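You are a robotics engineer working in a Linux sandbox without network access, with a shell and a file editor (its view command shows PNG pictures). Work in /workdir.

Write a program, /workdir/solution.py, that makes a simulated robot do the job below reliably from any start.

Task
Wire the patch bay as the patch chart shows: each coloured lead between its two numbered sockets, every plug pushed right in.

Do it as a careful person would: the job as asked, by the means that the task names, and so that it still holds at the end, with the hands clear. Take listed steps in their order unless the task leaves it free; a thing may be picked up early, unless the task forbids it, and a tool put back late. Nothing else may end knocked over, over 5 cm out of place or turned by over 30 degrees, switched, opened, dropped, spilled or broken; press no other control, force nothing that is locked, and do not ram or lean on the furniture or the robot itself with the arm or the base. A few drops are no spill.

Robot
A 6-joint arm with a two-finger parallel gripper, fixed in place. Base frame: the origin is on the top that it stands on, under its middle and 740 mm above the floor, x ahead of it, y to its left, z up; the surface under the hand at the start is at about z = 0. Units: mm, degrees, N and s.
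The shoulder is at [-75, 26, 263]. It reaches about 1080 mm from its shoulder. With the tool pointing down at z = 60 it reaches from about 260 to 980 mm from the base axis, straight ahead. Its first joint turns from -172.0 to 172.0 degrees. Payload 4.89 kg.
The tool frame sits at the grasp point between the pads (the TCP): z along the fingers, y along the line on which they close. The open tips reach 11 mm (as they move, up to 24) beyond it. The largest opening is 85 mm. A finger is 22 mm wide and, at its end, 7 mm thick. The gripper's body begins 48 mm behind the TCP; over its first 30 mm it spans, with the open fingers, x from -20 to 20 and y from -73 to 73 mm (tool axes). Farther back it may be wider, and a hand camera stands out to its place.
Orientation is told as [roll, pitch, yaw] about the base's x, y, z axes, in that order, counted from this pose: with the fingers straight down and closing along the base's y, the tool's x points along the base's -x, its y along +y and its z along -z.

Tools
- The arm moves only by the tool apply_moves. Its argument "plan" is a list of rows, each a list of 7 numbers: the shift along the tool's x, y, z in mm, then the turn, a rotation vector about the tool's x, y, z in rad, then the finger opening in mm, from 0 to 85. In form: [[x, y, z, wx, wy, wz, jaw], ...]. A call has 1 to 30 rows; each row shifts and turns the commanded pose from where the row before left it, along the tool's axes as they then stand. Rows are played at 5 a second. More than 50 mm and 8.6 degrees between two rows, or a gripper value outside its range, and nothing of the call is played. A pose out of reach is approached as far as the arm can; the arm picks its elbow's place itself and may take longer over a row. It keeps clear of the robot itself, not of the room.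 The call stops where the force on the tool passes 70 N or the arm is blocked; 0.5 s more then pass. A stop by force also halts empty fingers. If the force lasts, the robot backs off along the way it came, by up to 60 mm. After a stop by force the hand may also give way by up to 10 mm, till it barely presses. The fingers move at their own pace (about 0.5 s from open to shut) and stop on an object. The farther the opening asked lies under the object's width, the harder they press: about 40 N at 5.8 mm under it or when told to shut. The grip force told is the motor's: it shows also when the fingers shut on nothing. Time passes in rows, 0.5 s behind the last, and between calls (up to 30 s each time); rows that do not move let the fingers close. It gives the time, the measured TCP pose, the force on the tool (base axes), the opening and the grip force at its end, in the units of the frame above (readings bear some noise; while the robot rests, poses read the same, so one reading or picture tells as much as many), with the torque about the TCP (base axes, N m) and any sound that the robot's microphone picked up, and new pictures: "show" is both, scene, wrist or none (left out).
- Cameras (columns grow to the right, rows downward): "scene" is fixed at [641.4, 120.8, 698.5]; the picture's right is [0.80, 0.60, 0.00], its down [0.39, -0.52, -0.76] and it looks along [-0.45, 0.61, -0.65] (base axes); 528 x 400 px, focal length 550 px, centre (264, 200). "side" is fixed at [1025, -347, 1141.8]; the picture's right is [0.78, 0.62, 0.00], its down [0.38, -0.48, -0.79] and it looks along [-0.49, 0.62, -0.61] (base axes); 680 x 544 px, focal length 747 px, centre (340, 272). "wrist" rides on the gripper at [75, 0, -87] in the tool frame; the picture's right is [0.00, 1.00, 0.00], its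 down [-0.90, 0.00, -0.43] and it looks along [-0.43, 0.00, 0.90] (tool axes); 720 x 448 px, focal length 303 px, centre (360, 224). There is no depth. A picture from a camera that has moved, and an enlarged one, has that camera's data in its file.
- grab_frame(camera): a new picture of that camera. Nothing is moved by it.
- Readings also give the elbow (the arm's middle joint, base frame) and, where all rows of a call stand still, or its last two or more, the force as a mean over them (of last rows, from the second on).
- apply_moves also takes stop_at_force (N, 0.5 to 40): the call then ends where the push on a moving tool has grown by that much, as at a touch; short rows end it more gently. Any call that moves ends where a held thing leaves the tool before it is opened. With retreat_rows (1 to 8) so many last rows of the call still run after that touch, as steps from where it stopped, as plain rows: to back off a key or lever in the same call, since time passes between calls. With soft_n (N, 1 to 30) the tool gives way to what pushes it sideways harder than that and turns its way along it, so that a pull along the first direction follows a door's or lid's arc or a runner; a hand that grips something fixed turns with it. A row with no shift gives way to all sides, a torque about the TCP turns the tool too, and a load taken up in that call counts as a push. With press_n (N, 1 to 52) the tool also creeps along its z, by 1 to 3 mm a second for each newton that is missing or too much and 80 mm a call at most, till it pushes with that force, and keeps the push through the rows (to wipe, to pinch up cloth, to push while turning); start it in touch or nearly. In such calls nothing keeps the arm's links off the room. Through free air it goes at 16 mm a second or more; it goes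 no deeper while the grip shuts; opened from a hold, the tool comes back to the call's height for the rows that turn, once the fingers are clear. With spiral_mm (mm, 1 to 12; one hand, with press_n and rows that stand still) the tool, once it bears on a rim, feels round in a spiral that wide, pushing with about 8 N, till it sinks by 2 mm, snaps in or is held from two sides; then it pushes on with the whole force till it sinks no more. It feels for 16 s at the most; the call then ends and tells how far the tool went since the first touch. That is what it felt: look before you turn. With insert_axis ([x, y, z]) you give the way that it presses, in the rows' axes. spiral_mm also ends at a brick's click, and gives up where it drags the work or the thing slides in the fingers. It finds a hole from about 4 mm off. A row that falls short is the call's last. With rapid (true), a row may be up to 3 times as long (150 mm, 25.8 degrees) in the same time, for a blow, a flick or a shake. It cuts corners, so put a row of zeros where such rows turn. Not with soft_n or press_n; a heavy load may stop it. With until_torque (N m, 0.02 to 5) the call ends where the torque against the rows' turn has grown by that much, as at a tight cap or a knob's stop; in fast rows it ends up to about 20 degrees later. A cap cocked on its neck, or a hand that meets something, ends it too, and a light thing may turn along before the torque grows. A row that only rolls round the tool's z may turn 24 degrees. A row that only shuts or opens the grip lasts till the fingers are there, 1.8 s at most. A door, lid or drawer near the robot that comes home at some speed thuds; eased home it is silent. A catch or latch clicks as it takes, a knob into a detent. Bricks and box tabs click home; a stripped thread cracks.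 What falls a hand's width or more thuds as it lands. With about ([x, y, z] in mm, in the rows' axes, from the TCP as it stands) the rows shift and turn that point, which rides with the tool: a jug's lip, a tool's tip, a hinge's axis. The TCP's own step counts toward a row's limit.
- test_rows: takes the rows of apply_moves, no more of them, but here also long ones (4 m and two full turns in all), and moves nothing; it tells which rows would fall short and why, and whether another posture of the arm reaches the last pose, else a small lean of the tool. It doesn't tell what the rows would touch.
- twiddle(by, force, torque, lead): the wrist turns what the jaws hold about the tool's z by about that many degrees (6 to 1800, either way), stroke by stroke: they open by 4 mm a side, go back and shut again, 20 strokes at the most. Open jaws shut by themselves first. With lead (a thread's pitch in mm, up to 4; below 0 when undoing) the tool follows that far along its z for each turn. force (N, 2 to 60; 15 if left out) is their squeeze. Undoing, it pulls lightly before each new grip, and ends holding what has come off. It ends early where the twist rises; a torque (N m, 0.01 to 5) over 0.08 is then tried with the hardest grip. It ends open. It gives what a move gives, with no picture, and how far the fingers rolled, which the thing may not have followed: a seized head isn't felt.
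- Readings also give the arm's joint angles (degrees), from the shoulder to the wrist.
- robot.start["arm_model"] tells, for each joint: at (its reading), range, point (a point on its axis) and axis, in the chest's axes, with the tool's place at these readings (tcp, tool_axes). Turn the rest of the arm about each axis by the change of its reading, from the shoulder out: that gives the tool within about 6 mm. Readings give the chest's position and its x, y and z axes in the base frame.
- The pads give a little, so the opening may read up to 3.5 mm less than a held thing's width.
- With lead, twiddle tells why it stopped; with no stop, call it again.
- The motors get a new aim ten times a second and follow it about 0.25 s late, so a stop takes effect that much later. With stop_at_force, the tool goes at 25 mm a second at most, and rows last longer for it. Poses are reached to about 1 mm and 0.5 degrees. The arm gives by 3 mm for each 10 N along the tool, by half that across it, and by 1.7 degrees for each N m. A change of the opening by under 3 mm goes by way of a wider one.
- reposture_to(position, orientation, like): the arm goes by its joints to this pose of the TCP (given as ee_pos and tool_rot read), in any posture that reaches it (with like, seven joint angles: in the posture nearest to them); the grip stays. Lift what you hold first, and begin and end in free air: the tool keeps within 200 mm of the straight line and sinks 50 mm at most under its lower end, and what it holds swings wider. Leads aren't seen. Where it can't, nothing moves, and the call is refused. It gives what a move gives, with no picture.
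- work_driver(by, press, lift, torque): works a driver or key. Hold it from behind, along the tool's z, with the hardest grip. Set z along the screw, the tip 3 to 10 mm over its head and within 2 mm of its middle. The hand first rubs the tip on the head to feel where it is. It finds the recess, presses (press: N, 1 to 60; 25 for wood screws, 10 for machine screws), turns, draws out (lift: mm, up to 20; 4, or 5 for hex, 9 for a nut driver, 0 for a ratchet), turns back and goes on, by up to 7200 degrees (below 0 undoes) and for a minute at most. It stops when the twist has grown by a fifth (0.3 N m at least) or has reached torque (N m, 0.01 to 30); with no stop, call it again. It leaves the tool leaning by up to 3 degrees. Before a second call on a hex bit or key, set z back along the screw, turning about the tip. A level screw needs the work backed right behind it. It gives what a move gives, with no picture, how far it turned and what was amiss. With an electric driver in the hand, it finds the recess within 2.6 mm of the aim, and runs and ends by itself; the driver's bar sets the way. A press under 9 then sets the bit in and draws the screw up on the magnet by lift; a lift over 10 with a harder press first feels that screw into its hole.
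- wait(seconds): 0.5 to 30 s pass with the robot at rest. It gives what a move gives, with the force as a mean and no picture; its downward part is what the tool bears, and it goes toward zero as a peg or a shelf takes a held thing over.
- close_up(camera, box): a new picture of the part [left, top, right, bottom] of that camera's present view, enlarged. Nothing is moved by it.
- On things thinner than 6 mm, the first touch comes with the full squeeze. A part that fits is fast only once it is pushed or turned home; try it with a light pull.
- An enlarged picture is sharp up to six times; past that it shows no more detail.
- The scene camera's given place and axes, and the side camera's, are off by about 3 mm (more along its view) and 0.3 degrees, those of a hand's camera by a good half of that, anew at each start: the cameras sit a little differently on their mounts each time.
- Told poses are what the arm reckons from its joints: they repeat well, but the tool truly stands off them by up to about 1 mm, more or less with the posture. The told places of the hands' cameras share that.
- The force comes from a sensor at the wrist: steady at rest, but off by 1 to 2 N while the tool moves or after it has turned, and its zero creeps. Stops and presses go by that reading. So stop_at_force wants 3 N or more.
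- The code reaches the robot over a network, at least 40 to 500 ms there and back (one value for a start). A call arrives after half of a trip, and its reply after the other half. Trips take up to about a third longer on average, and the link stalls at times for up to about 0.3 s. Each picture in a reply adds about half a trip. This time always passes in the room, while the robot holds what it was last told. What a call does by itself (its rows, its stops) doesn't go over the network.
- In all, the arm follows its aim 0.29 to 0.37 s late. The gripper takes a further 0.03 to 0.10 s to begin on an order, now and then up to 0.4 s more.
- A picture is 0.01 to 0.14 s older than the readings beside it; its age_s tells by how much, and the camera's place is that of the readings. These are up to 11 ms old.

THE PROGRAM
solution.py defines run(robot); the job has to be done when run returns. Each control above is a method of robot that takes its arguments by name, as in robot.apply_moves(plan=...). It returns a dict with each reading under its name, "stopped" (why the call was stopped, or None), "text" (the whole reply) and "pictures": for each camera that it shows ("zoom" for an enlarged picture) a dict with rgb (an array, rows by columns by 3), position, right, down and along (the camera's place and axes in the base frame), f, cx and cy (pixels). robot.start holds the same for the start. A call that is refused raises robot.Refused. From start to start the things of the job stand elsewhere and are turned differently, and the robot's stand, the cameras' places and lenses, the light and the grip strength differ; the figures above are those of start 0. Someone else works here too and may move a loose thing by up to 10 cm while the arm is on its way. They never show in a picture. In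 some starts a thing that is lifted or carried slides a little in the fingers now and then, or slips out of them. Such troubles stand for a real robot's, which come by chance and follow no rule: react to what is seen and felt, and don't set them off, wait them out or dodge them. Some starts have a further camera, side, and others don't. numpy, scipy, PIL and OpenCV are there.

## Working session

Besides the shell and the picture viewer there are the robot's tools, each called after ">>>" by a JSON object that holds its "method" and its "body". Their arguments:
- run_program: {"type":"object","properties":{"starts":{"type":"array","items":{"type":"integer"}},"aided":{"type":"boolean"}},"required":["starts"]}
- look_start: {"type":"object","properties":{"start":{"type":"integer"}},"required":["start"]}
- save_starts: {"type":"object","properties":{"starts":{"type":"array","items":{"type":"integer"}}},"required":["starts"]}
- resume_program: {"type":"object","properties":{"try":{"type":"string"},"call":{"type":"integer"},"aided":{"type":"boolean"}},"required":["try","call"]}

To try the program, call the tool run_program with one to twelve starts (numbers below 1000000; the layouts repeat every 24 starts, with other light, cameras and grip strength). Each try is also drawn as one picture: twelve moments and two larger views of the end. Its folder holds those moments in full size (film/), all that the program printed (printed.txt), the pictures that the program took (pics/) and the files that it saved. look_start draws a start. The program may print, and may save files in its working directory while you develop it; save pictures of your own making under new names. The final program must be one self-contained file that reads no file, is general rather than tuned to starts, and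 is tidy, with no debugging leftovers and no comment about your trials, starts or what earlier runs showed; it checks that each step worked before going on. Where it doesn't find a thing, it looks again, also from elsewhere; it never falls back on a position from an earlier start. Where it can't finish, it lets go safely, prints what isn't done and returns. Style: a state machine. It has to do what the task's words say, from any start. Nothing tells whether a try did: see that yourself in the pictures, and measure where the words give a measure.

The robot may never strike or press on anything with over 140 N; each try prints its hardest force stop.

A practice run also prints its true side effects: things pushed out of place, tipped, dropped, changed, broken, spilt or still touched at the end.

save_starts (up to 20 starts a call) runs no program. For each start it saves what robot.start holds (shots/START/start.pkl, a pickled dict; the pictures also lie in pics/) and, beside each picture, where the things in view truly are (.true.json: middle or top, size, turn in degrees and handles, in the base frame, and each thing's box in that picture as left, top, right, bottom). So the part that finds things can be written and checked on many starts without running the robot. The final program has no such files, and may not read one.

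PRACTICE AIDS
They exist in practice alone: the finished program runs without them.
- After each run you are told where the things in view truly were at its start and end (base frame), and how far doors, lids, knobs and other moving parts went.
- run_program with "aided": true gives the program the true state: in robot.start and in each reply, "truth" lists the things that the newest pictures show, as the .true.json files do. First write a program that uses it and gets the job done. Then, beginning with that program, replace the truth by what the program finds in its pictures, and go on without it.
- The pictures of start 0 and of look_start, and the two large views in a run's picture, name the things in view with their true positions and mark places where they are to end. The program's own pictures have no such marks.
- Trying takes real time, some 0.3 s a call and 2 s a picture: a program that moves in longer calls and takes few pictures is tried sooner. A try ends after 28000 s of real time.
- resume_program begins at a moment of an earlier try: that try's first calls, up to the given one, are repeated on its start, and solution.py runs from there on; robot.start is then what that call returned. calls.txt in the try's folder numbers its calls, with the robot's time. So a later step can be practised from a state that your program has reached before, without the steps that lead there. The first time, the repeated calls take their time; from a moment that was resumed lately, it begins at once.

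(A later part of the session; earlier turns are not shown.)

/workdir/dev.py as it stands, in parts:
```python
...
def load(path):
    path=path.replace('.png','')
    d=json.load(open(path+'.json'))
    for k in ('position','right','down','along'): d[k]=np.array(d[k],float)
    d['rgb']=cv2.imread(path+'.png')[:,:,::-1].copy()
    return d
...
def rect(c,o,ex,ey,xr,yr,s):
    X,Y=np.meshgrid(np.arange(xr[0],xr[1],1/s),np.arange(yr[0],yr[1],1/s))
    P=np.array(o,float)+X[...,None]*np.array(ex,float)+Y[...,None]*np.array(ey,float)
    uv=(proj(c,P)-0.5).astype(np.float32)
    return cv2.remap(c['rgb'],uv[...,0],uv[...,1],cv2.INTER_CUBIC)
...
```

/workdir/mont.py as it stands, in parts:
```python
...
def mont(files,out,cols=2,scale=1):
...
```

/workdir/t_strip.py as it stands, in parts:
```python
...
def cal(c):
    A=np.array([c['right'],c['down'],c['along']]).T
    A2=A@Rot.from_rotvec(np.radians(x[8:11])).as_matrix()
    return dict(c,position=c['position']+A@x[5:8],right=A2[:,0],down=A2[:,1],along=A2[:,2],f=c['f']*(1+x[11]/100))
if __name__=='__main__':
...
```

```bash
cd /workdir; cat > parts/10_head.py <<'E'
"""Wire a patch bay as its chart shows.

The program is a state machine (class Job). It finds the bay, calibrates the hand camera
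on it, reads the chart, and then moves one plug at a time: survey, look closely, grip,
carry, gauge, insert. What to do next is always decided from a fresh survey.
Units are mm, degrees and N, in the base frame unless a name says otherwise.
"""
import itertools
from dataclasses import dataclass
from functools import cached_property, lru_cache

import cv2
import numpy as np
from scipy.optimize import least_squares
from scipy.spatial import cKDTree
from scipy.spatial.transform import Rotation

COLOURS = ("red", "orange", "yellow", "green", "blue", "white")
HUES = {"red": (-25, 10), "orange": (12, 34), "yellow": (36, 66), "green": (85, 165), "blue": (195, 250)}

# The bay, in its own frame: s along the sockets, d out of the face, z up from the table.
SOCKETS, PITCH, SOCKET_Z = 14, 28.0, 30.0
RING_RADIUS, HOLE_RADIUS = 8.5, 3.75
BAY_HALF_LENGTH, BAY_DEPTH, BAY_TOP = 216.0, 100.0, 62.0
LABEL_HALF_WIDTH, LABEL_BACK, LABEL_FRONT = 13.0, -37.8, -3.8

# A plug, along its axis from the front of its body; the pin is on the positive side.
PIN_LENGTH, PIN_RADIUS = 30.0, 3.2
BODY_LENGTH, BODY_RADIUS = 30.0, 7.0
BOOT_END, CABLE_RADIUS = -42.0, 2.0

UP = np.array([0.0, 0.0, 1.0])


class GiveUp(Exception):
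    """The job cannot go on; the message says why."""


# ---------------------------------------------------------------- geometry

def unit(v):
    return v / np.maximum(np.linalg.norm(v, axis=-1, keepdims=True), 1e-9)


def wrap(angle):
    return (angle + 180.0) % 360.0 - 180.0


def direction(heading, pitch=0.0):
    h, p = np.radians(heading), np.radians(pitch)
    return np.array([np.cos(h) * np.cos(p), np.sin(h) * np.cos(p), np.sin(p)])


def heading_of(v):
    return float(np.degrees(np.arctan2(v[1], v[0])))


def tool_axes(heading, pitch=0.0, roll=0.0):
    """Tool axes (columns) with the fingers down and the tool's -x along direction(heading, pitch)."""
    turn = Rotation.from_euler("xyz", [roll, -pitch, heading], degrees=True)
    return turn.as_matrix() @ np.diag([-1.0, 1.0, -1.0])


def lattice(*axes):
    return np.stack(np.meshgrid(*axes, indexing="ij"), -1)


def peak_offset(before, at, after):
    """Place of a parabola's peak through three samples, from the middle one."""
    return np.clip((before - after) / np.minimum(2 * (before - 2 * at + after), -1e-9), -0.5, 0.5)


E
cat > parts/20_view.py <<'E'
# ---------------------------------------------------------------- pictures

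def ramp(x, low, high):
    return np.clip((x - low) / (high - low), 0.0, 1.0)


def colour_shares(rgb):
    """How well each white-balanced pixel matches each chromatic lead colour, from 0 to 1."""
    hue, saturation, value = cv2.split(cv2.cvtColor(rgb.astype(np.float32), cv2.COLOR_RGB2HSV))
    hue = np.where(hue > 300, hue - 360, hue)
    vivid = ramp(saturation, 0.25, 0.55) * ramp(saturation * value, 8, 22)
    return {name: vivid * ramp(hue, low - 3, low + 1) * ramp(-hue, -high - 3, -high + 1)
            for name, (low, high) in HUES.items()}


class View:
    """A picture with its camera. mount corrects the camera: shift (3), turn (3), focal length in %."""

    def __init__(self, picture, mount=None):
        self.picture = picture
        self.height, self.width = picture["rgb"].shape[:2]
        self.centre = np.array([picture["cx"], picture["cy"]], float)
        self.remount(np.zeros(7) if mount is None else mount)

    def remount(self, mount):
        told = np.array([self.picture[k] for k in ("right", "down", "along")], float).T
        self.position = np.asarray(self.picture["position"], float) + told @ mount[:3]
        self.axes = told @ Rotation.from_rotvec(mount[3:6], degrees=True).as_matrix()
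        self.focal = self.picture["f"] * (1 + mount[6] / 100)

    def project(self, points):
        local = (points - self.position) @ self.axes
        return self.centre + self.focal * local[..., :2] / np.maximum(local[..., 2:], 1e-3)

    def rays(self, pixels):
        local = (np.asarray(pixels, float) - self.centre) / self.focal
        return unit(np.concatenate([local, np.ones_like(local[..., :1])], -1) @ self.axes.T)

    def on_level(self, pixels, z):
        rays = self.rays(pixels)
        return self.position + rays * (z - self.position[2]) / np.minimum(rays[..., 2:], -1e-3)

    def sample(self, layer, pixels, outside=0.0):
        """Values of a picture-sized layer at pixel places of any shape."""
        flat = np.clip(pixels.reshape(-1, 2) - 0.5, -9, 9999).astype(np.float32)
        padded = np.concatenate([flat, np.zeros((-len(flat) % 1024 or 1024, 2), np.float32)])
        values = cv2.remap(layer, padded.reshape(-1, 1024, 2), None, cv2.INTER_LINEAR,
                           borderMode=cv2.BORDER_CONSTANT, borderValue=(outside,) * 4)
        return values.reshape(len(padded), -1)[:len(flat)].reshape(pixels.shape[:-1] + layer.shape[2:])

    def at(self, layer, points, outside=0.0):
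        return self.sample(layer, self.project(points), outside)

    @cached_property
    def rgb(self):
        return np.asarray(self.picture["rgb"], np.float32)

    @cached_property
    def grey(self):
        return self.rgb.mean(2)


def edge_lines(view, points, outward, reach):
    """Short lines of pixels across an outline; returns them with their directions and px per mm."""
    pixels = view.project(points)
    across = view.project(points + outward) - pixels
    steps = np.linspace(-reach, reach, 41)
    return pixels[:, None] + across[:, None] * steps[:, None], unit(across), np.linalg.norm(across, axis=1)


def strongest_edges(lines, strength):
    """The pixel where each line's edge strength peaks, and that strength."""
    rows = np.arange(len(lines))
    best = strength[:, 1:-1].argmax(1) + 1
    fraction = peak_offset(*(strength[rows, best + k] for k in (-1, 0, 1)))
    return lines[rows, best] + (lines[:, 1] - lines[:, 0]) * fraction[:, None], strength[rows, best]


def slope_along(samples):
    return np.gradient(cv2.GaussianBlur(samples, (7, 1), 1.2), axis=1)


E
cat > parts/30_bay.py <<'E'
# ---------------------------------------------------------------- the bay

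def socket_s(number):
    return (number - (SOCKETS + 1) / 2) * PITCH


class Bay:
    """The bay's place: the middle of its face on the table, and the heading of a plug going in."""

    def __init__(self, x, y, heading):
        self.origin = np.array([x, y, 0.0])
        self.heading = float(heading)
        self.inward = direction(heading)
        self.axes = np.array([direction(heading - 90), -self.inward, UP]).T

    def world(self, sdz):
        return self.origin + np.asarray(sdz, float) @ self.axes.T

    def local(self, points):
        return (points - self.origin) @ self.axes

    def clearance(self, points):
        """Distance of points from the bay's box; 0 inside it."""
        middle = np.array([0, -BAY_DEPTH / 2, BAY_TOP / 2])
        half = np.array([BAY_HALF_LENGTH, BAY_DEPTH / 2, BAY_TOP / 2])
        return np.linalg.norm(np.maximum(abs(self.local(points) - middle) - half, 0), axis=-1)


def match_label_strip(view, around, span, headings, cell):
    """Best place for a bright strip on the dark top of the bay: (score up to 1, Bay)."""
    brightness = np.log(cv2.GaussianBlur(view.grey, (0, 0), 0.7) + 8)
    margin = int(220 / cell)
    count = int(span / cell)
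    steps = np.arange(-count - margin, count + margin + 1) * cell
    grid = lattice(steps, steps, [BAY_TOP])[:, :, 0]
    best = (-9.0, None)
    for heading in headings:
        frame = Bay(around[0], around[1], heading)
        plan = view.at(brightness, frame.world(grid), float(np.median(brightness)))
        wide, narrow, thin = (cv2.blur(plan, (int(d / cell) | 1, int(s / cell) | 1))
                              for s, d in ((52, 28), (12, 28), (52, 12)))

        def shifted(layer, s, d):
            i, j = margin + round(s / cell), margin + round(d / cell)
            return layer[i:i + 2 * count + 1, j:j + 2 * count + 1]

        score = 0.0
        for s in np.arange(-3, 4) * 56:
            strip = shifted(wide, s, -20)
            behind = np.maximum(shifted(wide, s, -52), shifted(wide, s, -80))
            score = score + np.tanh(1.5 * (strip - behind)) + 0.3 * np.tanh(3 * (strip - shifted(thin, s, 4)))
        for side in (-1, 1):
            score = score + np.tanh(1.5 * (shifted(narrow, side * 188, -20) - shifted(narrow, side * 200, -20)))
        i, j = np.unravel_index(score.argmax(), score.shape)
        if score[i, j] / 11.1 > best[0]:
            place = frame.world([(i - count) * cell, (j - count) * cell, 0])
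            best = (float(score[i, j] / 11.1), Bay(place[0], place[1], heading))
    return best


def search_bay(view, around, span, headings):
    _, rough = match_label_strip(view, around, span, headings, 4.0)
    return match_label_strip(view, rough.origin, 16, rough.heading + np.arange(-3, 3.1, 0.75), 2.0)


@lru_cache(None)
def bay_outline():
    """Bright-to-dark edges of the labels and socket rings: points, outward normals, socket (0: label)."""
    rows = []
    for number in range(1, SOCKETS + 1):
        s = socket_s(number)
        for side in (-1, 1):
            rows += [[s + side * 9, LABEL_BACK, BAY_TOP, 0, -1, 0, 0], [s + side * 10, LABEL_FRONT, BAY_TOP, 0, 1, 0, 0]]
            rows += [[s + side * LABEL_HALF_WIDTH, d, BAY_TOP, side, 0, 0, 0] for d in (-25, -22)]
        for radius, sense, count in ((RING_RADIUS, 1, 20), (HOLE_RADIUS, -1, 8)):
            for a in np.arange(count) * 2 * np.pi / count:
                rows.append([s + radius * np.cos(a), 0, SOCKET_Z + radius * np.sin(a),
                             sense * np.cos(a), 0, sense * np.sin(a), number])
    rows = np.array(rows, float)
    return rows[:, :3], rows[:, 3:6], rows[:, 6].astype(int)


def bay_edges(view, bay, reach, chosen):
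    """The chosen outline points that the view shows: points in the bay's frame, pixels, normals."""
    points, outward, socket = (part[chosen] for part in bay_outline())
    world, outward = bay.world(points), outward @ bay.axes.T
    lines, _, _ = edge_lines(view, world, outward, reach)
    grey = view.sample(view.grey, lines, np.nan)
    inside = np.isfinite(grey).all(1) & (view.at(view.clear, world) > 0.99)
    grey = np.nan_to_num(grey)
    pixels, _ = strongest_edges(lines, -slope_along(grey))
    fall = (np.maximum.accumulate(grey, 1) + 6) / (grey + 6)
    facing = np.where(socket[:, None] > 0, -bay.inward, UP)
    seen = inside & (fall.max(1) > 1.3) & ((unit(view.position - world) * facing).sum(1) > 0.4)
    tangent = unit(view.project(world + np.cross(facing, outward)) - view.project(world))
    return points[seen], pixels[seen], (tangent[:, ::-1] * [1, -1])[seen]


def fit_bay(views, bay, mount=None):
    """Refine the bay's place on its edges, and the camera's mount too if one is given.

    Returns the bay, the mount, and the best share of label edges that one view confirms.
    """
    is_label = bay_outline()[2] == 0
    spread = np.array([1.5, 1.5, 1.5, 0.2, 0.2, 0.2, 0.3])
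    x = np.r_[bay.origin[:2], bay.heading, [] if mount is None else mount]

    def misses(view, place, edges):
        points, pixels, normals = edges
        return ((view.project(place.world(points)) - pixels) * normals).sum(1)

    def residuals(x, found, start):
        if mount is not None:
            for view in views:
                view.remount(x[3:])
        prior = [] if mount is None else 0.7 * x[3:] / spread
        return np.concatenate([misses(v, Bay(*x[:3]), e) for v, e in zip(views, found)]
                              + [prior, 0.01 * (x[:3] - start[:3])])

    for reach, chosen in ((5.0, is_label), (3.5, slice(None)), (2.5, slice(None)), (2.5, slice(None))):
        found = [bay_edges(view, Bay(*x[:3]), reach, chosen) for view in views]
        x = least_squares(residuals, x, args=(found, x), loss="soft_l1", f_scale=0.4).x
        residuals(x, found, x)
    bay = Bay(*x[:3])
    confirmed = max((abs(misses(v, bay, bay_edges(v, bay, 4.0, is_label))) < 1.2).sum() for v in views)
    return bay, (None if mount is None else x[3:]), confirmed / is_label.sum()


E
cat > t_bay.py <<'E'
import time,pickle
exec(''.join(open(f'parts/{n}.py').read() for n in('10_head','20_view','30_bay')))
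out={}
for i in range(32):
    d=pickle.load(open(f'shots/{i}/start.pkl','rb'));r=[];t=time.time()
    for c in('scene','side'):
        v=View(d['pictures'][c]);a=v.on_level(v.centre,BAY_TOP)
        s,b=search_bay(v,a,500,np.arange(0,360,4.));r.append((s,*b.origin[:2],b.heading,np.linalg.norm(a[:2]-b.origin[:2])))
    print(i,' | '.join('%.2f %4.0f %4.0f %3.0f (%3.0f)'%x for x in r),'%.1fs'%(time.time()-t));out[i]=r
pickle.dump(out,open('tmp/bays.pkl','wb'))
E
python3 t_bay.py
```

```text
0 0.93   48  680 181 (155) | 0.92   38  689 181 (133) 2.4s
1 0.91   13  716 357 (108) | 0.93   52  708 177 ( 88) 2.1s
2 0.91  600   -0  90 (152) | 0.92  600   -5  90 (166) 2.5s
3 0.92   16  647 354 (206) | 0.92   11  648 354 (201) 2.2s
4 0.89  599  -10  90 (167) | 0.90  595  -11  90 (192) 2.4s
5 0.91   18  656   2 (184) | 0.93   62  646 182 (168) 2.1s
6 0.85  564   22 270 (351) | 0.90  567  -25  90 (165) 2.4s
7 0.87  579   -9  92 (200) | 0.93  570  -14  92 (204) 2.4s
8 0.90  615  -21  93 (180) | 0.93  619  -22  94 (175) 2.3s
9 0.74   20  649   0 (202) | 0.92   18  651  -2 (222) 2.5s
10 0.77  588  -17  90 (201) | 0.84  594  -14  90 (193) 3.1s
11 0.90   36  661 174 (166) | 0.89   29  672 174 (149) 2.2s
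12 0.81  549   10 266 (456) | 0.91  553  -24  87 (152) 2.4s
13 0.93   55  664 182 ( 88) | 0.92   63  661 182 ( 90) 3.0s
14 0.93   46  543 186 (187) | 0.92   41  554 186 (168) 2.7s
15 0.82   59  577 185 (224) | 0.58  343  314   0 (307) 3.2s
16 0.91   36  729 189 (125) | 0.91   42  740 189 (114) 3.2s
17 0.85   -5  657   5 (241) | 0.91   42  656 185 (156) 3.0s
18 0.92   59  588 184 (115) | 0.87   22  584   4 (328) 2.7s
19 0.90   55  702 179 ( 71) | 0.89   50  712 179 (199) 2.2s
20 0.88  604  -15  93 (176) | 0.93  586  -30  92 (184) 2.5s
21 0.87   77  655 179 (240) | 0.93   69  659 179 ( 69) 2.6s
22 0.89   48  711 185 (145) | 0.70   49  705 187 (141) 2.5s
23 0.92   61  642 182 (164) | 0.92   63  645 182 (121) 2.6s
24 0.92   43  691 180 (114) | 0.89   42  684 180 (198) 3.7s
25 0.92   56  706 178 (170) | 0.92   53  708 178 (143) 2.5s
26 0.90  598   30 270 (188) | 0.93  594   -9  90 (208) 2.4s
27 0.92   47  649 175 (158) | 0.91   49  648 174 (388) 3.0s
28 0.82  594   23 270 (273) | 0.92  595   -8  90 (195) 2.7s
29 0.93   59  650 182 (137) | 0.94   53  650 182 (194) 3.1s
30 0.87  555  -18  91 (228) | 0.93  555  -25  90 (169) 2.3s
31 0.91  569  -12  92 (162) | 0.93  575  -11  92 (211) 2.4s
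```

```bash
cd /workdir; cat > parts/15_arm.py <<'E'
# ---------------------------------------------------------------- the arm

@dataclass
class Pose:
    position: np.ndarray
    heading: float
    pitch: float = 0.0
    roll: float = 0.0

    @cached_property
    def axes(self):
        return tool_axes(self.heading, self.pitch, self.roll)

    def moved(self, shift):
        return Pose(self.position + shift, self.heading, self.pitch, self.roll)

    def at_height(self, z):
        return self.moved(UP * (z - self.position[2]))

    def world(self, points):
        return self.position + points @ self.axes.T

    def local(self, points):
        return (points - self.position) @ self.axes


def tip_depth(opening):
    """How far the fingertips reach beyond the TCP."""
    return float(np.sqrt(57.15 ** 2 - (opening / 2 - 5) ** 2) - 33.15)


def hand_blocks(opening):
    """The gripper as convex blocks of eight corners each, in the tool frame."""
    tip, pad = tip_depth(opening), opening / 2
    # Each block runs between two sections: (z, half width in x, inner y, outer y).
    sections = [((tip, 11, pad, pad + 7.5), (tip - 38, 11, pad, pad + 7.5)),
                ((tip - 10, 8, pad, pad + 13), (tip - 38, 8, pad, pad + 14)),
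                ((tip - 36, 13.5, pad, pad + 15), (tip - 57, 13.5, pad, pad + 32)),
                ((tip - 40, 20, pad, pad + 15), (-82, 20, 5, 22)),
                ((tip - 50, 13.5, pad, pad + 32), (-86, 13.5, 5, 70)),
                ((-48, 20, 0, 38), (-78, 20, 0, 38)),
                ((-78, 38, 0, 42), (-200, 42, 0, 42))]
    return [np.array([[[(x, side * y, z) for y in (inner, outer)] for x in (-half, half)]
                      for z, half, inner, outer in block], float)
            for block in sections for side in (-1, 1)]


class Arm:
    """Moves to absolute poses, keeping track of the pose that the robot was last told."""

    def __init__(self, robot):
        self.robot = robot
        self.note(robot.start)
        self.aim = self.pose
        self.jaw = min(85.0, self.width)
        model = robot.start["arm_model"]
        self.column = np.add(model["point"][0], robot.start["chest position"]) * [1, 1, 0]
        self.side_offset = float(np.subtract(model["tcp"], model["point"][0]) @ model["axis"][1])

    def note(self, reply):
        roll, pitch, yaw = reply["tool_rot"]
        self.pose = Pose(np.array(reply["ee_pos"], float), yaw, -pitch, roll)
        self.force = np.array(reply.get("mean force", reply["contact_force"]), float)
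        self.width = float(reply["width"])
        self.wrist = float(reply["joint angles"][-1])
        self.stopped = reply["stopped"]
        self.heard = str(reply.get("heard", ""))

    def outward(self, position):
        """Level vector from the first joint's axis to a position."""
        return (position - self.column) * [1, 1, 0]

    def wrist_angle(self, pose):
        """The last joint's angle at a pose with the fingers about straight down."""
        def swing(position):
            out = self.outward(position)
            return heading_of(out) - np.degrees(np.arcsin(np.clip(self.side_offset / np.linalg.norm(out), -1, 1)))

        return wrap(self.wrist + swing(pose.position) - swing(self.pose.position) - pose.heading + self.pose.heading)

    def rows(self, poses, step, turn_step):
        """Rows through the poses, each turn going the way round that the last joint allows."""
        rows, last = [], self.aim
        for goal in poses:
            start = last
            short_way = wrap(goal.heading - start.heading)
            wrist_way = self.wrist_angle(start) - self.wrist_angle(goal)
            turn = np.array([short_way + 360 * round((wrist_way - short_way) / 360),
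                             goal.pitch - start.pitch, goal.roll - start.roll])
            shift = goal.position - start.position
            count = int(max(np.linalg.norm(shift) / step, abs(turn).sum() / turn_step)) + 1
            for part in np.arange(1, count + 1) / count:
                here = Pose(start.position + part * shift, *(np.array([start.heading, start.pitch, start.roll]) + part * turn))
                spin = Rotation.from_matrix(last.axes.T @ here.axes).as_rotvec()
                rows.append([float(v) for v in (*last.local(here.position), *spin, self.jaw)])
                last = here
        return rows

    def can_reach(self, *poses):
        reply = self.robot.test_rows(plan=self.rows(poses, 400.0, 90.0))
        return "would fall short" not in reply

    def within_reach(self, pose):
        """The pose, drawn toward the middle of the arm's range as far as it needs."""
        out = self.outward(pose.position)
        inward = unit(out) * np.sign(550 - np.linalg.norm(out))
        for _ in range(12):
            if self.can_reach(pose.moved(-12 * inward)):
                break
            pose = pose.moved(20 * inward)
        return pose

    def move(self, *poses, step=45.0, jaw=None, rest=0, touch=None):
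        """Go through the poses, then stand for rest rows. Returns False if something stopped it."""
        if jaw is not None:
            self.jaw = float(jaw)
        rows = self.rows(poses, step, 8.3) + [[0.0] * 6 + [self.jaw]] * rest
        options = {} if touch is None else {"stop_at_force": touch}
        for chunk in np.array_split(np.array(rows), (len(rows) + 29) // 30):
            self.note(self.robot.apply_moves(plan=chunk.tolist(), **options))
            if self.stopped:
                self.aim = self.pose
                return False
        self.aim = poses[-1] if poses else self.aim
        return True

    def travel(self, *poses, **options):
        """A move that ends in free air, where the measured pose shows what the robot was told."""
        arrived = self.move(*poses, **options)
        self.aim = self.pose
        return arrived

    def grip(self, opening):
        self.move(jaw=opening, rest=1)


E
python3 - <<'E'
p='/workdir/parts/20_view.py';s=open(p).read()
s=s.replace('''    def __init__(self, picture, mount=None):
        self.picture = picture
''','''    def __init__(self, picture, mount=None, hand=None, opening=85.0):
        self.picture, self.hand, self.opening = picture, hand, opening
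''')
s=s.replace('''        return self.rgb.mean(2)

''','''        return self.rgb.mean(2)

    @cached_property
    def clear(self):
        """1 where the gripper does not hide the scene."""
        mask = np.ones((self.height, self.width), np.float32)
        for block in hand_blocks(self.opening)[:-2] if self.hand else ():
            corners = np.clip(self.project(self.hand.world(block.reshape(-1, 3))), -3e4, 3e4)
            cv2.fillConvexPoly(mask, cv2.convexHull(corners.astype(np.int32)), 0.0)
        return cv2.erode(mask, np.ones((5, 5), np.uint8))

''')
open(p,'w').write(s)
E
cat > devhook.py <<'E'


# ---- dev hooks
import pickle as _pk, time as _time
_N=[0]; _TRUTH=[None]
def dlog(*a):
    with open('log.txt','a') as f: print(*a,file=f)
def dsave(tag,views,**kw):
    _N[0]+=1
    vs=[dict(picture={**v.picture,'rgb':cv2.imencode('.png',np.ascontiguousarray(v.picture['rgb']))[1]},hand=(v.hand.position,v.hand.heading,v.hand.pitch,v.hand.roll),opening=v.opening) for v in views]
    _pk.dump(dict(views=vs,truth=_TRUTH[0],**kw),open('d%03d_%s.pkl'%(_N[0],tag),'wb'))
    return _N[0]
E
cat parts/10_head.py parts/15_arm.py parts/20_view.py parts/30_bay.py devhook.py > solution.py; cat >> solution.py <<'E'
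def run(robot):
    t0=_time.time()
    arm=Arm(robot); mount=np.zeros(7)
    def shot(box=None):
        r=robot.grab_frame(camera='wrist') if box is None else robot.close_up(camera='wrist',box=box)
        _TRUTH[0]=r.get('truth')
        return View(next(iter(r['pictures'].values())),mount,arm.pose,arm.width)
    def look(pose):
        arm.travel(arm.within_reach(pose),rest=1); return shot()
    v=View(robot.start['pictures']['scene'])
    s,bay=search_bay(v,v.on_level(v.centre,BAY_TOP),500,np.arange(0,360,4.))
    if bay.local(v.position)[1]<0: bay=Bay(*bay.world([0,-41,0])[:2],bay.heading+180)
    arm.travel(arm.pose.at_height(360))
    top=look(Pose(bay.world([0,60,340]),bay.heading))
    s2,bay=search_bay(top,bay.origin,150,np.r_[np.arange(-20,21,4.),np.arange(160,201,4.)]+bay.heading)
    bay,_,c=fit_bay([top],bay)
    dlog(s,s2,c,bay.origin,bay.heading)
    chart=look(Pose(bay.world([0,150,240]),bay.heading,55))
    vs=[top]+[look(Pose(bay.world(p),bay.heading+h,t)) for p,h,t in [([0,120,130],0,40),([110,70,110],20,10),([0,45,100],0,0),([-110,70,110],-20,10)]]
    bay,mount,c=fit_bay(vs,bay,mount)
    dlog(c,bay.origin,bay.heading,mount.round(2))
    kw=dict(bay=(*bay.origin[:2],bay.heading),mount=mount)
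    dsave('cal',vs,**kw);dsave('chart',[chart],**kw)
    vs=[look(Pose(bay.world(p),bay.heading,-5)) for p in ([-200,140,250],[0,100,250],[180,140,250])]
    dsave('survey',vs,**kw)
    T=[t for t in _TRUTH[0] if t['name']=='white patch plug']
    for t in T[:1]:
        h=bay.heading+(t['yaw']+90-bay.heading+90)%180-90
        c=np.array(t['centre'])-direction(h)*13
        g=Pose(c,h).at_height(100)
        arm.jaw=26
        vs=[look(g.moved(g.axes@np.array(o,float))) for o in ([-45,60,0],[-45,-60,0],[-8,0,0])]
        dsave('close',vs,**kw)
        arm.travel(g.at_height(60),g.at_height(24.5),step=20,rest=1); arm.grip(0)
        vs=[shot([264,228,456,348])]
        arm.travel(g.at_height(100),Pose(bay.world([socket_s(7),56,100]),bay.heading),Pose(bay.world([socket_s(7),56,61]),bay.heading),step=25,rest=1)
        vs+=[shot([264,228,456,348]),shot([240,225,480,385])]
        arm.move(arm.aim.moved(bay.inward*14),step=1,touch=4)
        dlog('touch',bay.local(arm.pose.position),arm.stopped,arm.force)
        vs+=[shot([240,225,480,385])]
        dsave('held',vs,**kw)
    v=View(robot.start['pictures']['scene'])
    arm.travel(arm.pose.moved(-bay.inward*30));arm.travel(arm.pose.at_height(35));arm.grip(24)
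    p=bay.world([0,100,130]); arm.travel(arm.pose.at_height(130),Pose(p,heading_of(p-v.position),-20))
    u=v.project(p+UP*20);robot.close_up(camera='scene',box=[int(u[0]-66),int(u[1]-50),int(u[0]+66),int(u[1]+50)])
    dlog(arm.pose, 'real',t0,_time.time()-t0)
E
```

```text
(no output)
```

>>> {"method": "run_program", "body": {"starts": [1,4,10,15], "aided": true}}

```text
start 1: the program ran to its end; ended at 64 s after 51 calls; force stops 0; side effects: none; picture: runs/008_start1/film.png
truly, at the start (base frame, mm): green patch lead middle [251.0, 445.0, 3.0]; green patch plug middle [148.0, 404.0, 7.0], turned 101.0 degrees; green patch plug middle [140.0, 446.0, 7.0], turned 101.0 degrees; red patch lead middle [300.0, 536.0, 3.0]; red patch plug middle [194.0, 502.0, 7.0], turned 97.0 degrees; red patch plug middle [189.0, 544.0, 7.0], turned 97.0 degrees; white patch lead middle [282.0, 640.0, 3.0]; white patch plug middle [172.0, 636.0, 7.0], turned 83.0 degrees; white patch plug middle [177.0, 678.0, 7.0], turned 79.0 degrees; yellow patch lead middle [259.0, 711.0, 3.0]; yellow patch plug middle [148.0, 728.0, 7.0], turned 71.0 degrees; yellow patch plug middle [164.0, 767.0, 7.0], turned 70.0 degrees; orange patch lead middle [262.0, 781.0, 5.0]; orange patch plug middle [158.0, 820.0, 10.0], turned -106.0 degrees; orange patch plug middle [194.0, 855.0, 7.0], turned -147.0 degrees; blue patch lead middle [226.0, 934.0, 3.0]
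truly, at the end (base frame, mm): green patch lead middle [251.0, 445.0, 3.0]; green patch plug middle [148.0, 404.0, 7.0], turned 101.0 degrees; green patch plug middle [140.0, 446.0, 7.0], turned 101.0 degrees; red patch lead middle [300.0, 536.0, 3.0]; red patch plug middle [194.0, 502.0, 7.0], turned 97.0 degrees; red patch plug middle [189.0, 544.0, 7.0], turned 97.0 degrees; white patch lead middle [215.0, 700.0, 8.0]; white patch plug middle [110.0, 692.0, 7.0], turned 83.0 degrees; white patch plug middle [103.0, 717.0, 7.0], turned 90.0 degrees; yellow patch lead middle [258.0, 712.0, 3.0]; yellow patch plug middle [149.0, 735.0, 7.0], turned 67.0 degrees; yellow patch plug middle [164.0, 767.0, 7.0], turned 70.0 degrees; orange patch lead middle [262.0, 781.0, 5.0]; orange patch plug middle [158.0, 820.0, 10.0], turned -106.0 degrees; orange patch plug middle [194.0, 855.0, 7.0], turned -147.0 degrees; blue patch lead middle [226.0, 934.0, 3.0]

start 4: the program ran to its end; ended at 48 s after 50 calls; force stops 0; side effects: none; picture: runs/008_start4/film.png
truly, at the start (base frame, mm): green patch lead middle [225.0, -184.0, 3.0]; green patch plug middle [270.0, -82.0, 7.0], turned -34.0 degrees; green patch plug middle [304.0, -106.0, 7.0], turned -34.0 degrees; red patch lead middle [465.0, -237.0, 3.0]; red patch plug middle [426.0, -135.0, 7.0], turned 11.0 degrees; red patch plug middle [464.0, -125.0, 7.0], turned 8.0 degrees; white patch lead middle [559.0, -256.0, 3.0]; white patch plug middle [529.0, -151.0, 7.0], turned 5.0 degrees; white patch plug middle [560.0, -144.0, 7.0], turned 8.0 degrees; yellow patch lead middle [643.0, -292.0, 4.0]; yellow patch plug middle [615.0, -184.0, 7.0], turned 5.0 degrees; yellow patch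 plug middle [658.0, -182.0, 7.0], turned 2.0 degrees; orange patch lead middle [671.0, -196.0, 3.0]; orange patch plug middle [632.0, -92.0, 7.0], turned 10.0 degrees; orange patch plug middle [674.0, -85.0, 7.0], turned 10.0 degrees; blue patch lead middle [836.0, -250.0, 3.0]
truly, at the end (base frame, mm): green patch lead middle [225.0, -184.0, 3.0]; green patch plug middle [270.0, -82.0, 7.0], turned -34.0 degrees; green patch plug middle [304.0, -106.0, 7.0], turned -34.0 degrees; red patch lead middle [465.0, -237.0, 3.0]; red patch plug middle [426.0, -135.0, 7.0], turned 11.0 degrees; red patch plug middle [464.0, -125.0, 7.0], turned 8.0 degrees; white patch lead middle [583.0, -180.0, 6.0]; white patch plug middle [585.0, -79.0, 22.0], turned -12.0 degrees; white patch plug middle [575.0, -68.0, 7.0], turned 11.0 degrees; yellow patch lead middle [643.0, -292.0, 4.0]; yellow patch plug middle [615.0, -184.0, 7.0], turned 5.0 degrees; yellow patch plug middle [658.0, -182.0, 7.0], turned 2.0 degrees; orange patch lead middle [671.0, -196.0, 3.0]; orange patch plug middle [632.0, -92.0, 7.0], turned 10.0 degrees; orange patch plug middle [674.0, -85.0, 7.0], turned 10.0 degrees; blue patch lead middle [836.0, -250.0, 3.0]

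start 10: the program ran to its end; ended at 71 s after 50 calls; force stops 0; side effects: none; picture: runs/008_start10/film.png
truly, at the start (base frame, mm): green patch lead middle [317.0, -204.0, 3.0]; green patch plug middle [298.0, -95.0, 7.0], turned -1.0 degrees; green patch plug middle [340.0, -95.0, 7.0], turned -1.0 degrees; red patch lead middle [476.0, -189.0, 3.0]; red patch plug middle [415.0, -97.0, 7.0], turned 23.0 degrees; red patch plug middle [453.0, -80.0, 7.0], turned 23.0 degrees; white patch lead middle [528.0, -225.0, 5.0]; white patch plug middle [520.0, -115.0, 7.0], turned -5.0 degrees; white patch plug middle [560.0, -119.0, 7.0], turned -7.0 degrees; yellow patch lead middle [630.0, -188.0, 3.0]; yellow patch plug middle [611.0, -79.0, 7.0], turned -1.0 degrees; yellow patch plug middle [653.0, -80.0, 7.0], turned -1.0 degrees; orange patch lead middle [779.0, -244.0, 3.0]; orange patch plug middle [715.0, -153.0, 7.0], turned 24.0 degrees; orange patch plug middle [754.0, -136.0, 7.0], turned 24.0 degrees; blue patch lead middle [795.0, -191.0, 5.0]
truly, at the end (base frame, mm): green patch lead middle [317.0, -204.0, 3.0]; green patch plug middle [298.0, -95.0, 7.0], turned -1.0 degrees; green patch plug middle [340.0, -95.0, 7.0], turned -1.0 degrees; red patch lead middle [476.0, -189.0, 3.0]; red patch plug middle [415.0, -97.0, 7.0], turned 23.0 degrees; red patch plug middle [453.0, -80.0, 7.0], turned 23.0 degrees; white patch lead middle [592.0, -184.0, 6.0]; white patch plug middle [571.0, -81.0, 7.0], turned 0.0 degrees; white patch plug middle [584.0, -71.0, 7.0], turned 11.0 degrees; yellow patch lead middle [630.0, -188.0, 3.0]; yellow patch plug middle [611.0, -79.0, 7.0], turned -1.0 degrees; yellow patch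 plug middle [653.0, -80.0, 7.0], turned -1.0 degrees; orange patch lead middle [779.0, -244.0, 3.0]; orange patch plug middle [715.0, -153.0, 7.0], turned 24.0 degrees; orange patch plug middle [754.0, -136.0, 7.0], turned 24.0 degrees; blue patch lead middle [795.0, -191.0, 5.0]

start 15: the program ran to its end; ended at 50 s after 50 calls; force stops 0; side effects: none; picture: runs/008_start15/film.png
truly, at the start (base frame, mm): green patch lead middle [123.0, 245.0, 3.0]; green patch plug middle [12.0, 249.0, 7.0], turned 77.0 degrees; green patch plug middle [21.0, 290.0, 7.0], turned 77.0 degrees; red patch lead middle [241.0, 402.0, 3.0]; red patch plug middle [131.0, 415.0, 7.0], turned 72.0 degrees; red patch plug middle [143.0, 455.0, 7.0], turned 72.0 degrees; white patch lead middle [292.0, 580.0, 5.0]; white patch plug middle [225.0, 489.0, 7.0], turned 130.0 degrees; white patch plug middle [176.0, 557.0, 7.0], turned 110.0 degrees; yellow patch lead middle [288.0, 615.0, 5.0]; yellow patch plug middle [175.0, 617.0, 7.0], turned 81.0 degrees; yellow patch plug middle [186.0, 648.0, 7.0], turned 84.0 degrees; orange patch lead middle [331.0, 703.0, 3.0]; orange patch plug middle [221.0, 688.0, 7.0], turned 87.0 degrees; orange patch plug middle [223.0, 730.0, 7.0], turned 87.0 degrees; blue patch lead middle [239.0, 773.0, 3.0]
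truly, at the end (base frame, mm): green patch lead middle [123.0, 245.0, 3.0]; green patch plug middle [12.0, 249.0, 7.0], turned 77.0 degrees; green patch plug middle [21.0, 290.0, 7.0], turned 77.0 degrees; red patch lead middle [241.0, 402.0, 3.0]; red patch plug middle [131.0, 415.0, 7.0], turned 72.0 degrees; red patch plug middle [143.0, 455.0, 7.0], turned 72.0 degrees; white patch lead middle [220.0, 595.0, 5.0]; white patch plug middle [117.0, 588.0, 7.0], turned 85.0 degrees; white patch plug middle [116.0, 559.0, 7.0], turned 115.0 degrees; yellow patch lead middle [282.0, 601.0, 3.0]; yellow patch plug middle [169.0, 614.0, 7.0], turned 73.0 degrees; yellow patch plug middle [185.0, 649.0, 7.0], turned 78.0 degrees; orange patch lead middle [331.0, 703.0, 3.0]; orange patch plug middle [221.0, 688.0, 7.0], turned 87.0 degrees; orange patch plug middle [223.0, 730.0, 7.0], turned 87.0 degrees; blue patch lead middle [239.0, 773.0, 3.0]
```

```bash
cd /workdir; ls runs runs/008*; cat runs/00[89]*/log.txt runs/01[01]*/log.txt
```

```text
runs:
003_start5
004_start0
005_start0
006_start0
007_start0
008_start1
008_start10
008_start15
008_start4

runs/008_start1:
calls.txt
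d001_cal.pkl
d002_chart.pkl
d003_survey.pkl
d004_close.pkl
d005_held.pkl
film
film.png
log.txt
pics
printed.txt
solution.py

runs/008_start10:
calls.txt
d001_cal.pkl
d002_chart.pkl
d003_survey.pkl
d004_close.pkl
d005_held.pkl
film
film.png
log.txt
pics
printed.txt
solution.py

runs/008_start15:
calls.txt
d001_cal.pkl
d002_chart.pkl
d003_survey.pkl
d004_close.pkl
d005_held.pkl
film
film.png
log.txt
pics
printed.txt
solution.py

runs/008_start4:
calls.txt
d001_cal.pkl
d002_chart.pkl
d003_survey.pkl
d004_close.pkl
d005_held.pkl
film
film.png
log.txt
pics
printed.txt
solution.py
0.9137446284294128 0.9177510142326355 0.9910714285714286 [ 54.79253027 708.02129967   0.        ] 537.2738992488429
0.9821428571428571 [ 53.86882664 709.44745524   0.        ] 537.147590560874 [-0.98 -0.36  2.49 -0.12 -0.11  0.17 -0.34]
touch [-14.44136491  48.71017457  60.5       ] stopped in row 12: the force on the tool changed by as much as was asked; the commanded pose now lies on the row's line, as far along as the tool got [ 1.3  0.  -1.7]
Pose(position=array([153.3, 704.6, 130.4]), heading=138.0, pitch=-20.0, roll=0.1) real 1797991452.8244367 53.82160305976868
0.7650209069252014 0.8706104755401611 0.6607142857142857 [594.97390158 -19.05688018   0.        ] 89.15546488298673
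0.9910714285714286 [594.01059114 -21.32459668   0.        ] 89.02339382220939 [ 0.21 -1.01  8.22  0.31  0.05  0.14 -0.11]
touch [-13.98562564  48.52082493  61.1       ] stopped in row 12: the force on the tool changed by as much as was asked; the commanded pose now lies on the row's line, as far along as the tool got [-1.6 -1.9 -0.4]
Pose(position=array([ 592.8, -120.8,  126.7]), heading=49.0, pitch=-20.3, roll=0.1) real 1797991452.0252316 57.113099098205566
0.8228487372398376 0.9123429656028748 0.9642857142857143 [ 58.64701378 576.3104632    0.        ] 184.5353347603282
1.0 [ 57.24511431 579.9304777    0.        ] 184.68790187132336 [-1.98  0.21  3.13 -0.02 -0.23 -0.13 -0.11]
touch [-13.97339204  47.67234732  60.9       ] stopped in row 13: the force on the tool changed by as much as was asked; the commanded pose now lies on the row's line, as far along as the tool got [ 1.2 -0.1 -0.4]
Pose(position=array([157.3, 587.6, 127.2]), heading=119.2, pitch=-19.8, roll=0.0) real 1797991450.3969595 48.93035411834717
0.8864989280700684 0.9149584770202637 0.9553571428571429 [597.76619047 -16.19831816   0.        ] 89.25755816033235
0.9821428571428571 [596.31544484 -15.15765195   0.        ] 89.42008582437904 [ 0.05  1.21  1.85  0.08  0.14 -0.04 -0.03]
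touch [-12.94875208  46.17577063  60.9       ] stopped in row 15: the force on the tool changed by as much as was asked; the commanded pose now lies on the row's line, as far along as the tool got [-0.3 -1.2 -0.5]
Pose(position=array([ 595. , -115. ,  126.9]), heading=32.2, pitch=-20.0, roll=-0.2) real 1797991451.035831 43.41980314254761cat: 'runs/01[01]*/log.txt': No such file or directory
```

```bash
cd /workdir; cat > lib.py <<'E'
import glob,pickle,time,sys
for _f in sorted(glob.glob('/workdir/parts/*.py')): exec(compile(open(_f).read(),_f,'exec'))
np.set_printoptions(precision=2,suppress=True,linewidth=200)
def dload(p):
    d=pickle.load(open(p,'rb'))
    d['views']=[View({**v['picture'],'rgb':cv2.imdecode(v['picture']['rgb'],1)},d.get('mount'),Pose(*v['hand']),v['opening']) for v in d['views']]
    if 'bay' in d: d['bay']=Bay(*d['bay'])
    return d
def show(ims,cols=2,scale=1,out='/workdir/tmp/a.png'):
    from mont import mont
    mont([np.ascontiguousarray(np.clip(i,0,255).astype(np.uint8)[:,:,::-1]) for i in ims],out,cols,scale)
E
cat > t.py <<'E'
from lib import *
ims=[]
for r in sorted(glob.glob('runs/008*')):
    d=dload(r+'/d001_cal.pkl');b=d['bay']
    o=[]
    for v in d['views']:
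        p,px,n=bay_edges(v,b,2.5,slice(None));e=((v.project(b.world(p))-px)*n).sum(1);o.append('%d %.2f'%(len(e),np.median(abs(e))))
    print(r,o,fit_bay(d['views'],b,d['mount'])[1])
d=dload('runs/008_start10/d003_survey.pkl');e=dload('runs/008_start4/d004_close.pkl')
for v in (d['views'][2],e['views'][0]):
    im=v.rgb.copy();im[cv2.morphologyEx(v.clear,cv2.MORPH_GRADIENT,np.ones((2,2)))>0]=(255,0,255);ims.append(im)
for r in ('4','10'):
    ims.append(dload(f'runs/008_start{r}/d005_held.pkl')['views'][2].rgb)
ims.append(dload(f'runs/008_start15/d002_chart.pkl')['views'][0].rgb)
f=sorted(glob.glob('runs/008_start15/pics/*zoom.png'))[-1]
import dev;c=dev.load(f);P=Pose(np.array([157.3, 587.6, 127.2]), heading=119.2, pitch=-19.8, roll=0.0)
im=dev.rect(c,P.position,P.axes[:,1],P.axes[:,2],(-80,80),(-65,35),4.5)*1.8;im[::45]=255;im[:,::45]=255;ims.append(im)
show(ims)
E
python3 t.py
```

```text
runs/008_start1 ['112 0.38', '392 0.42', '259 0.19', '381 0.41', '276 0.26'] [-0.99 -0.35  2.36 -0.11 -0.1   0.16 -0.28]
runs/008_start10 ['112 0.42', '392 0.29', '268 0.32', '398 0.33', '281 0.30'] [ 0.15 -1.05  8.29  0.3   0.05  0.13 -0.14]
runs/008_start15 ['112 0.38', '392 0.26', '252 0.30', '381 0.28', '270 0.31'] [-2.14  0.17  3.22 -0.03 -0.22 -0.14 -0.16]
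runs/008_start4 ['112 0.57', '392 0.28', '254 0.30', '376 0.33', '250 0.29'] [ 0.19  1.22  1.96  0.08  0.13 -0.02 -0.09]
```

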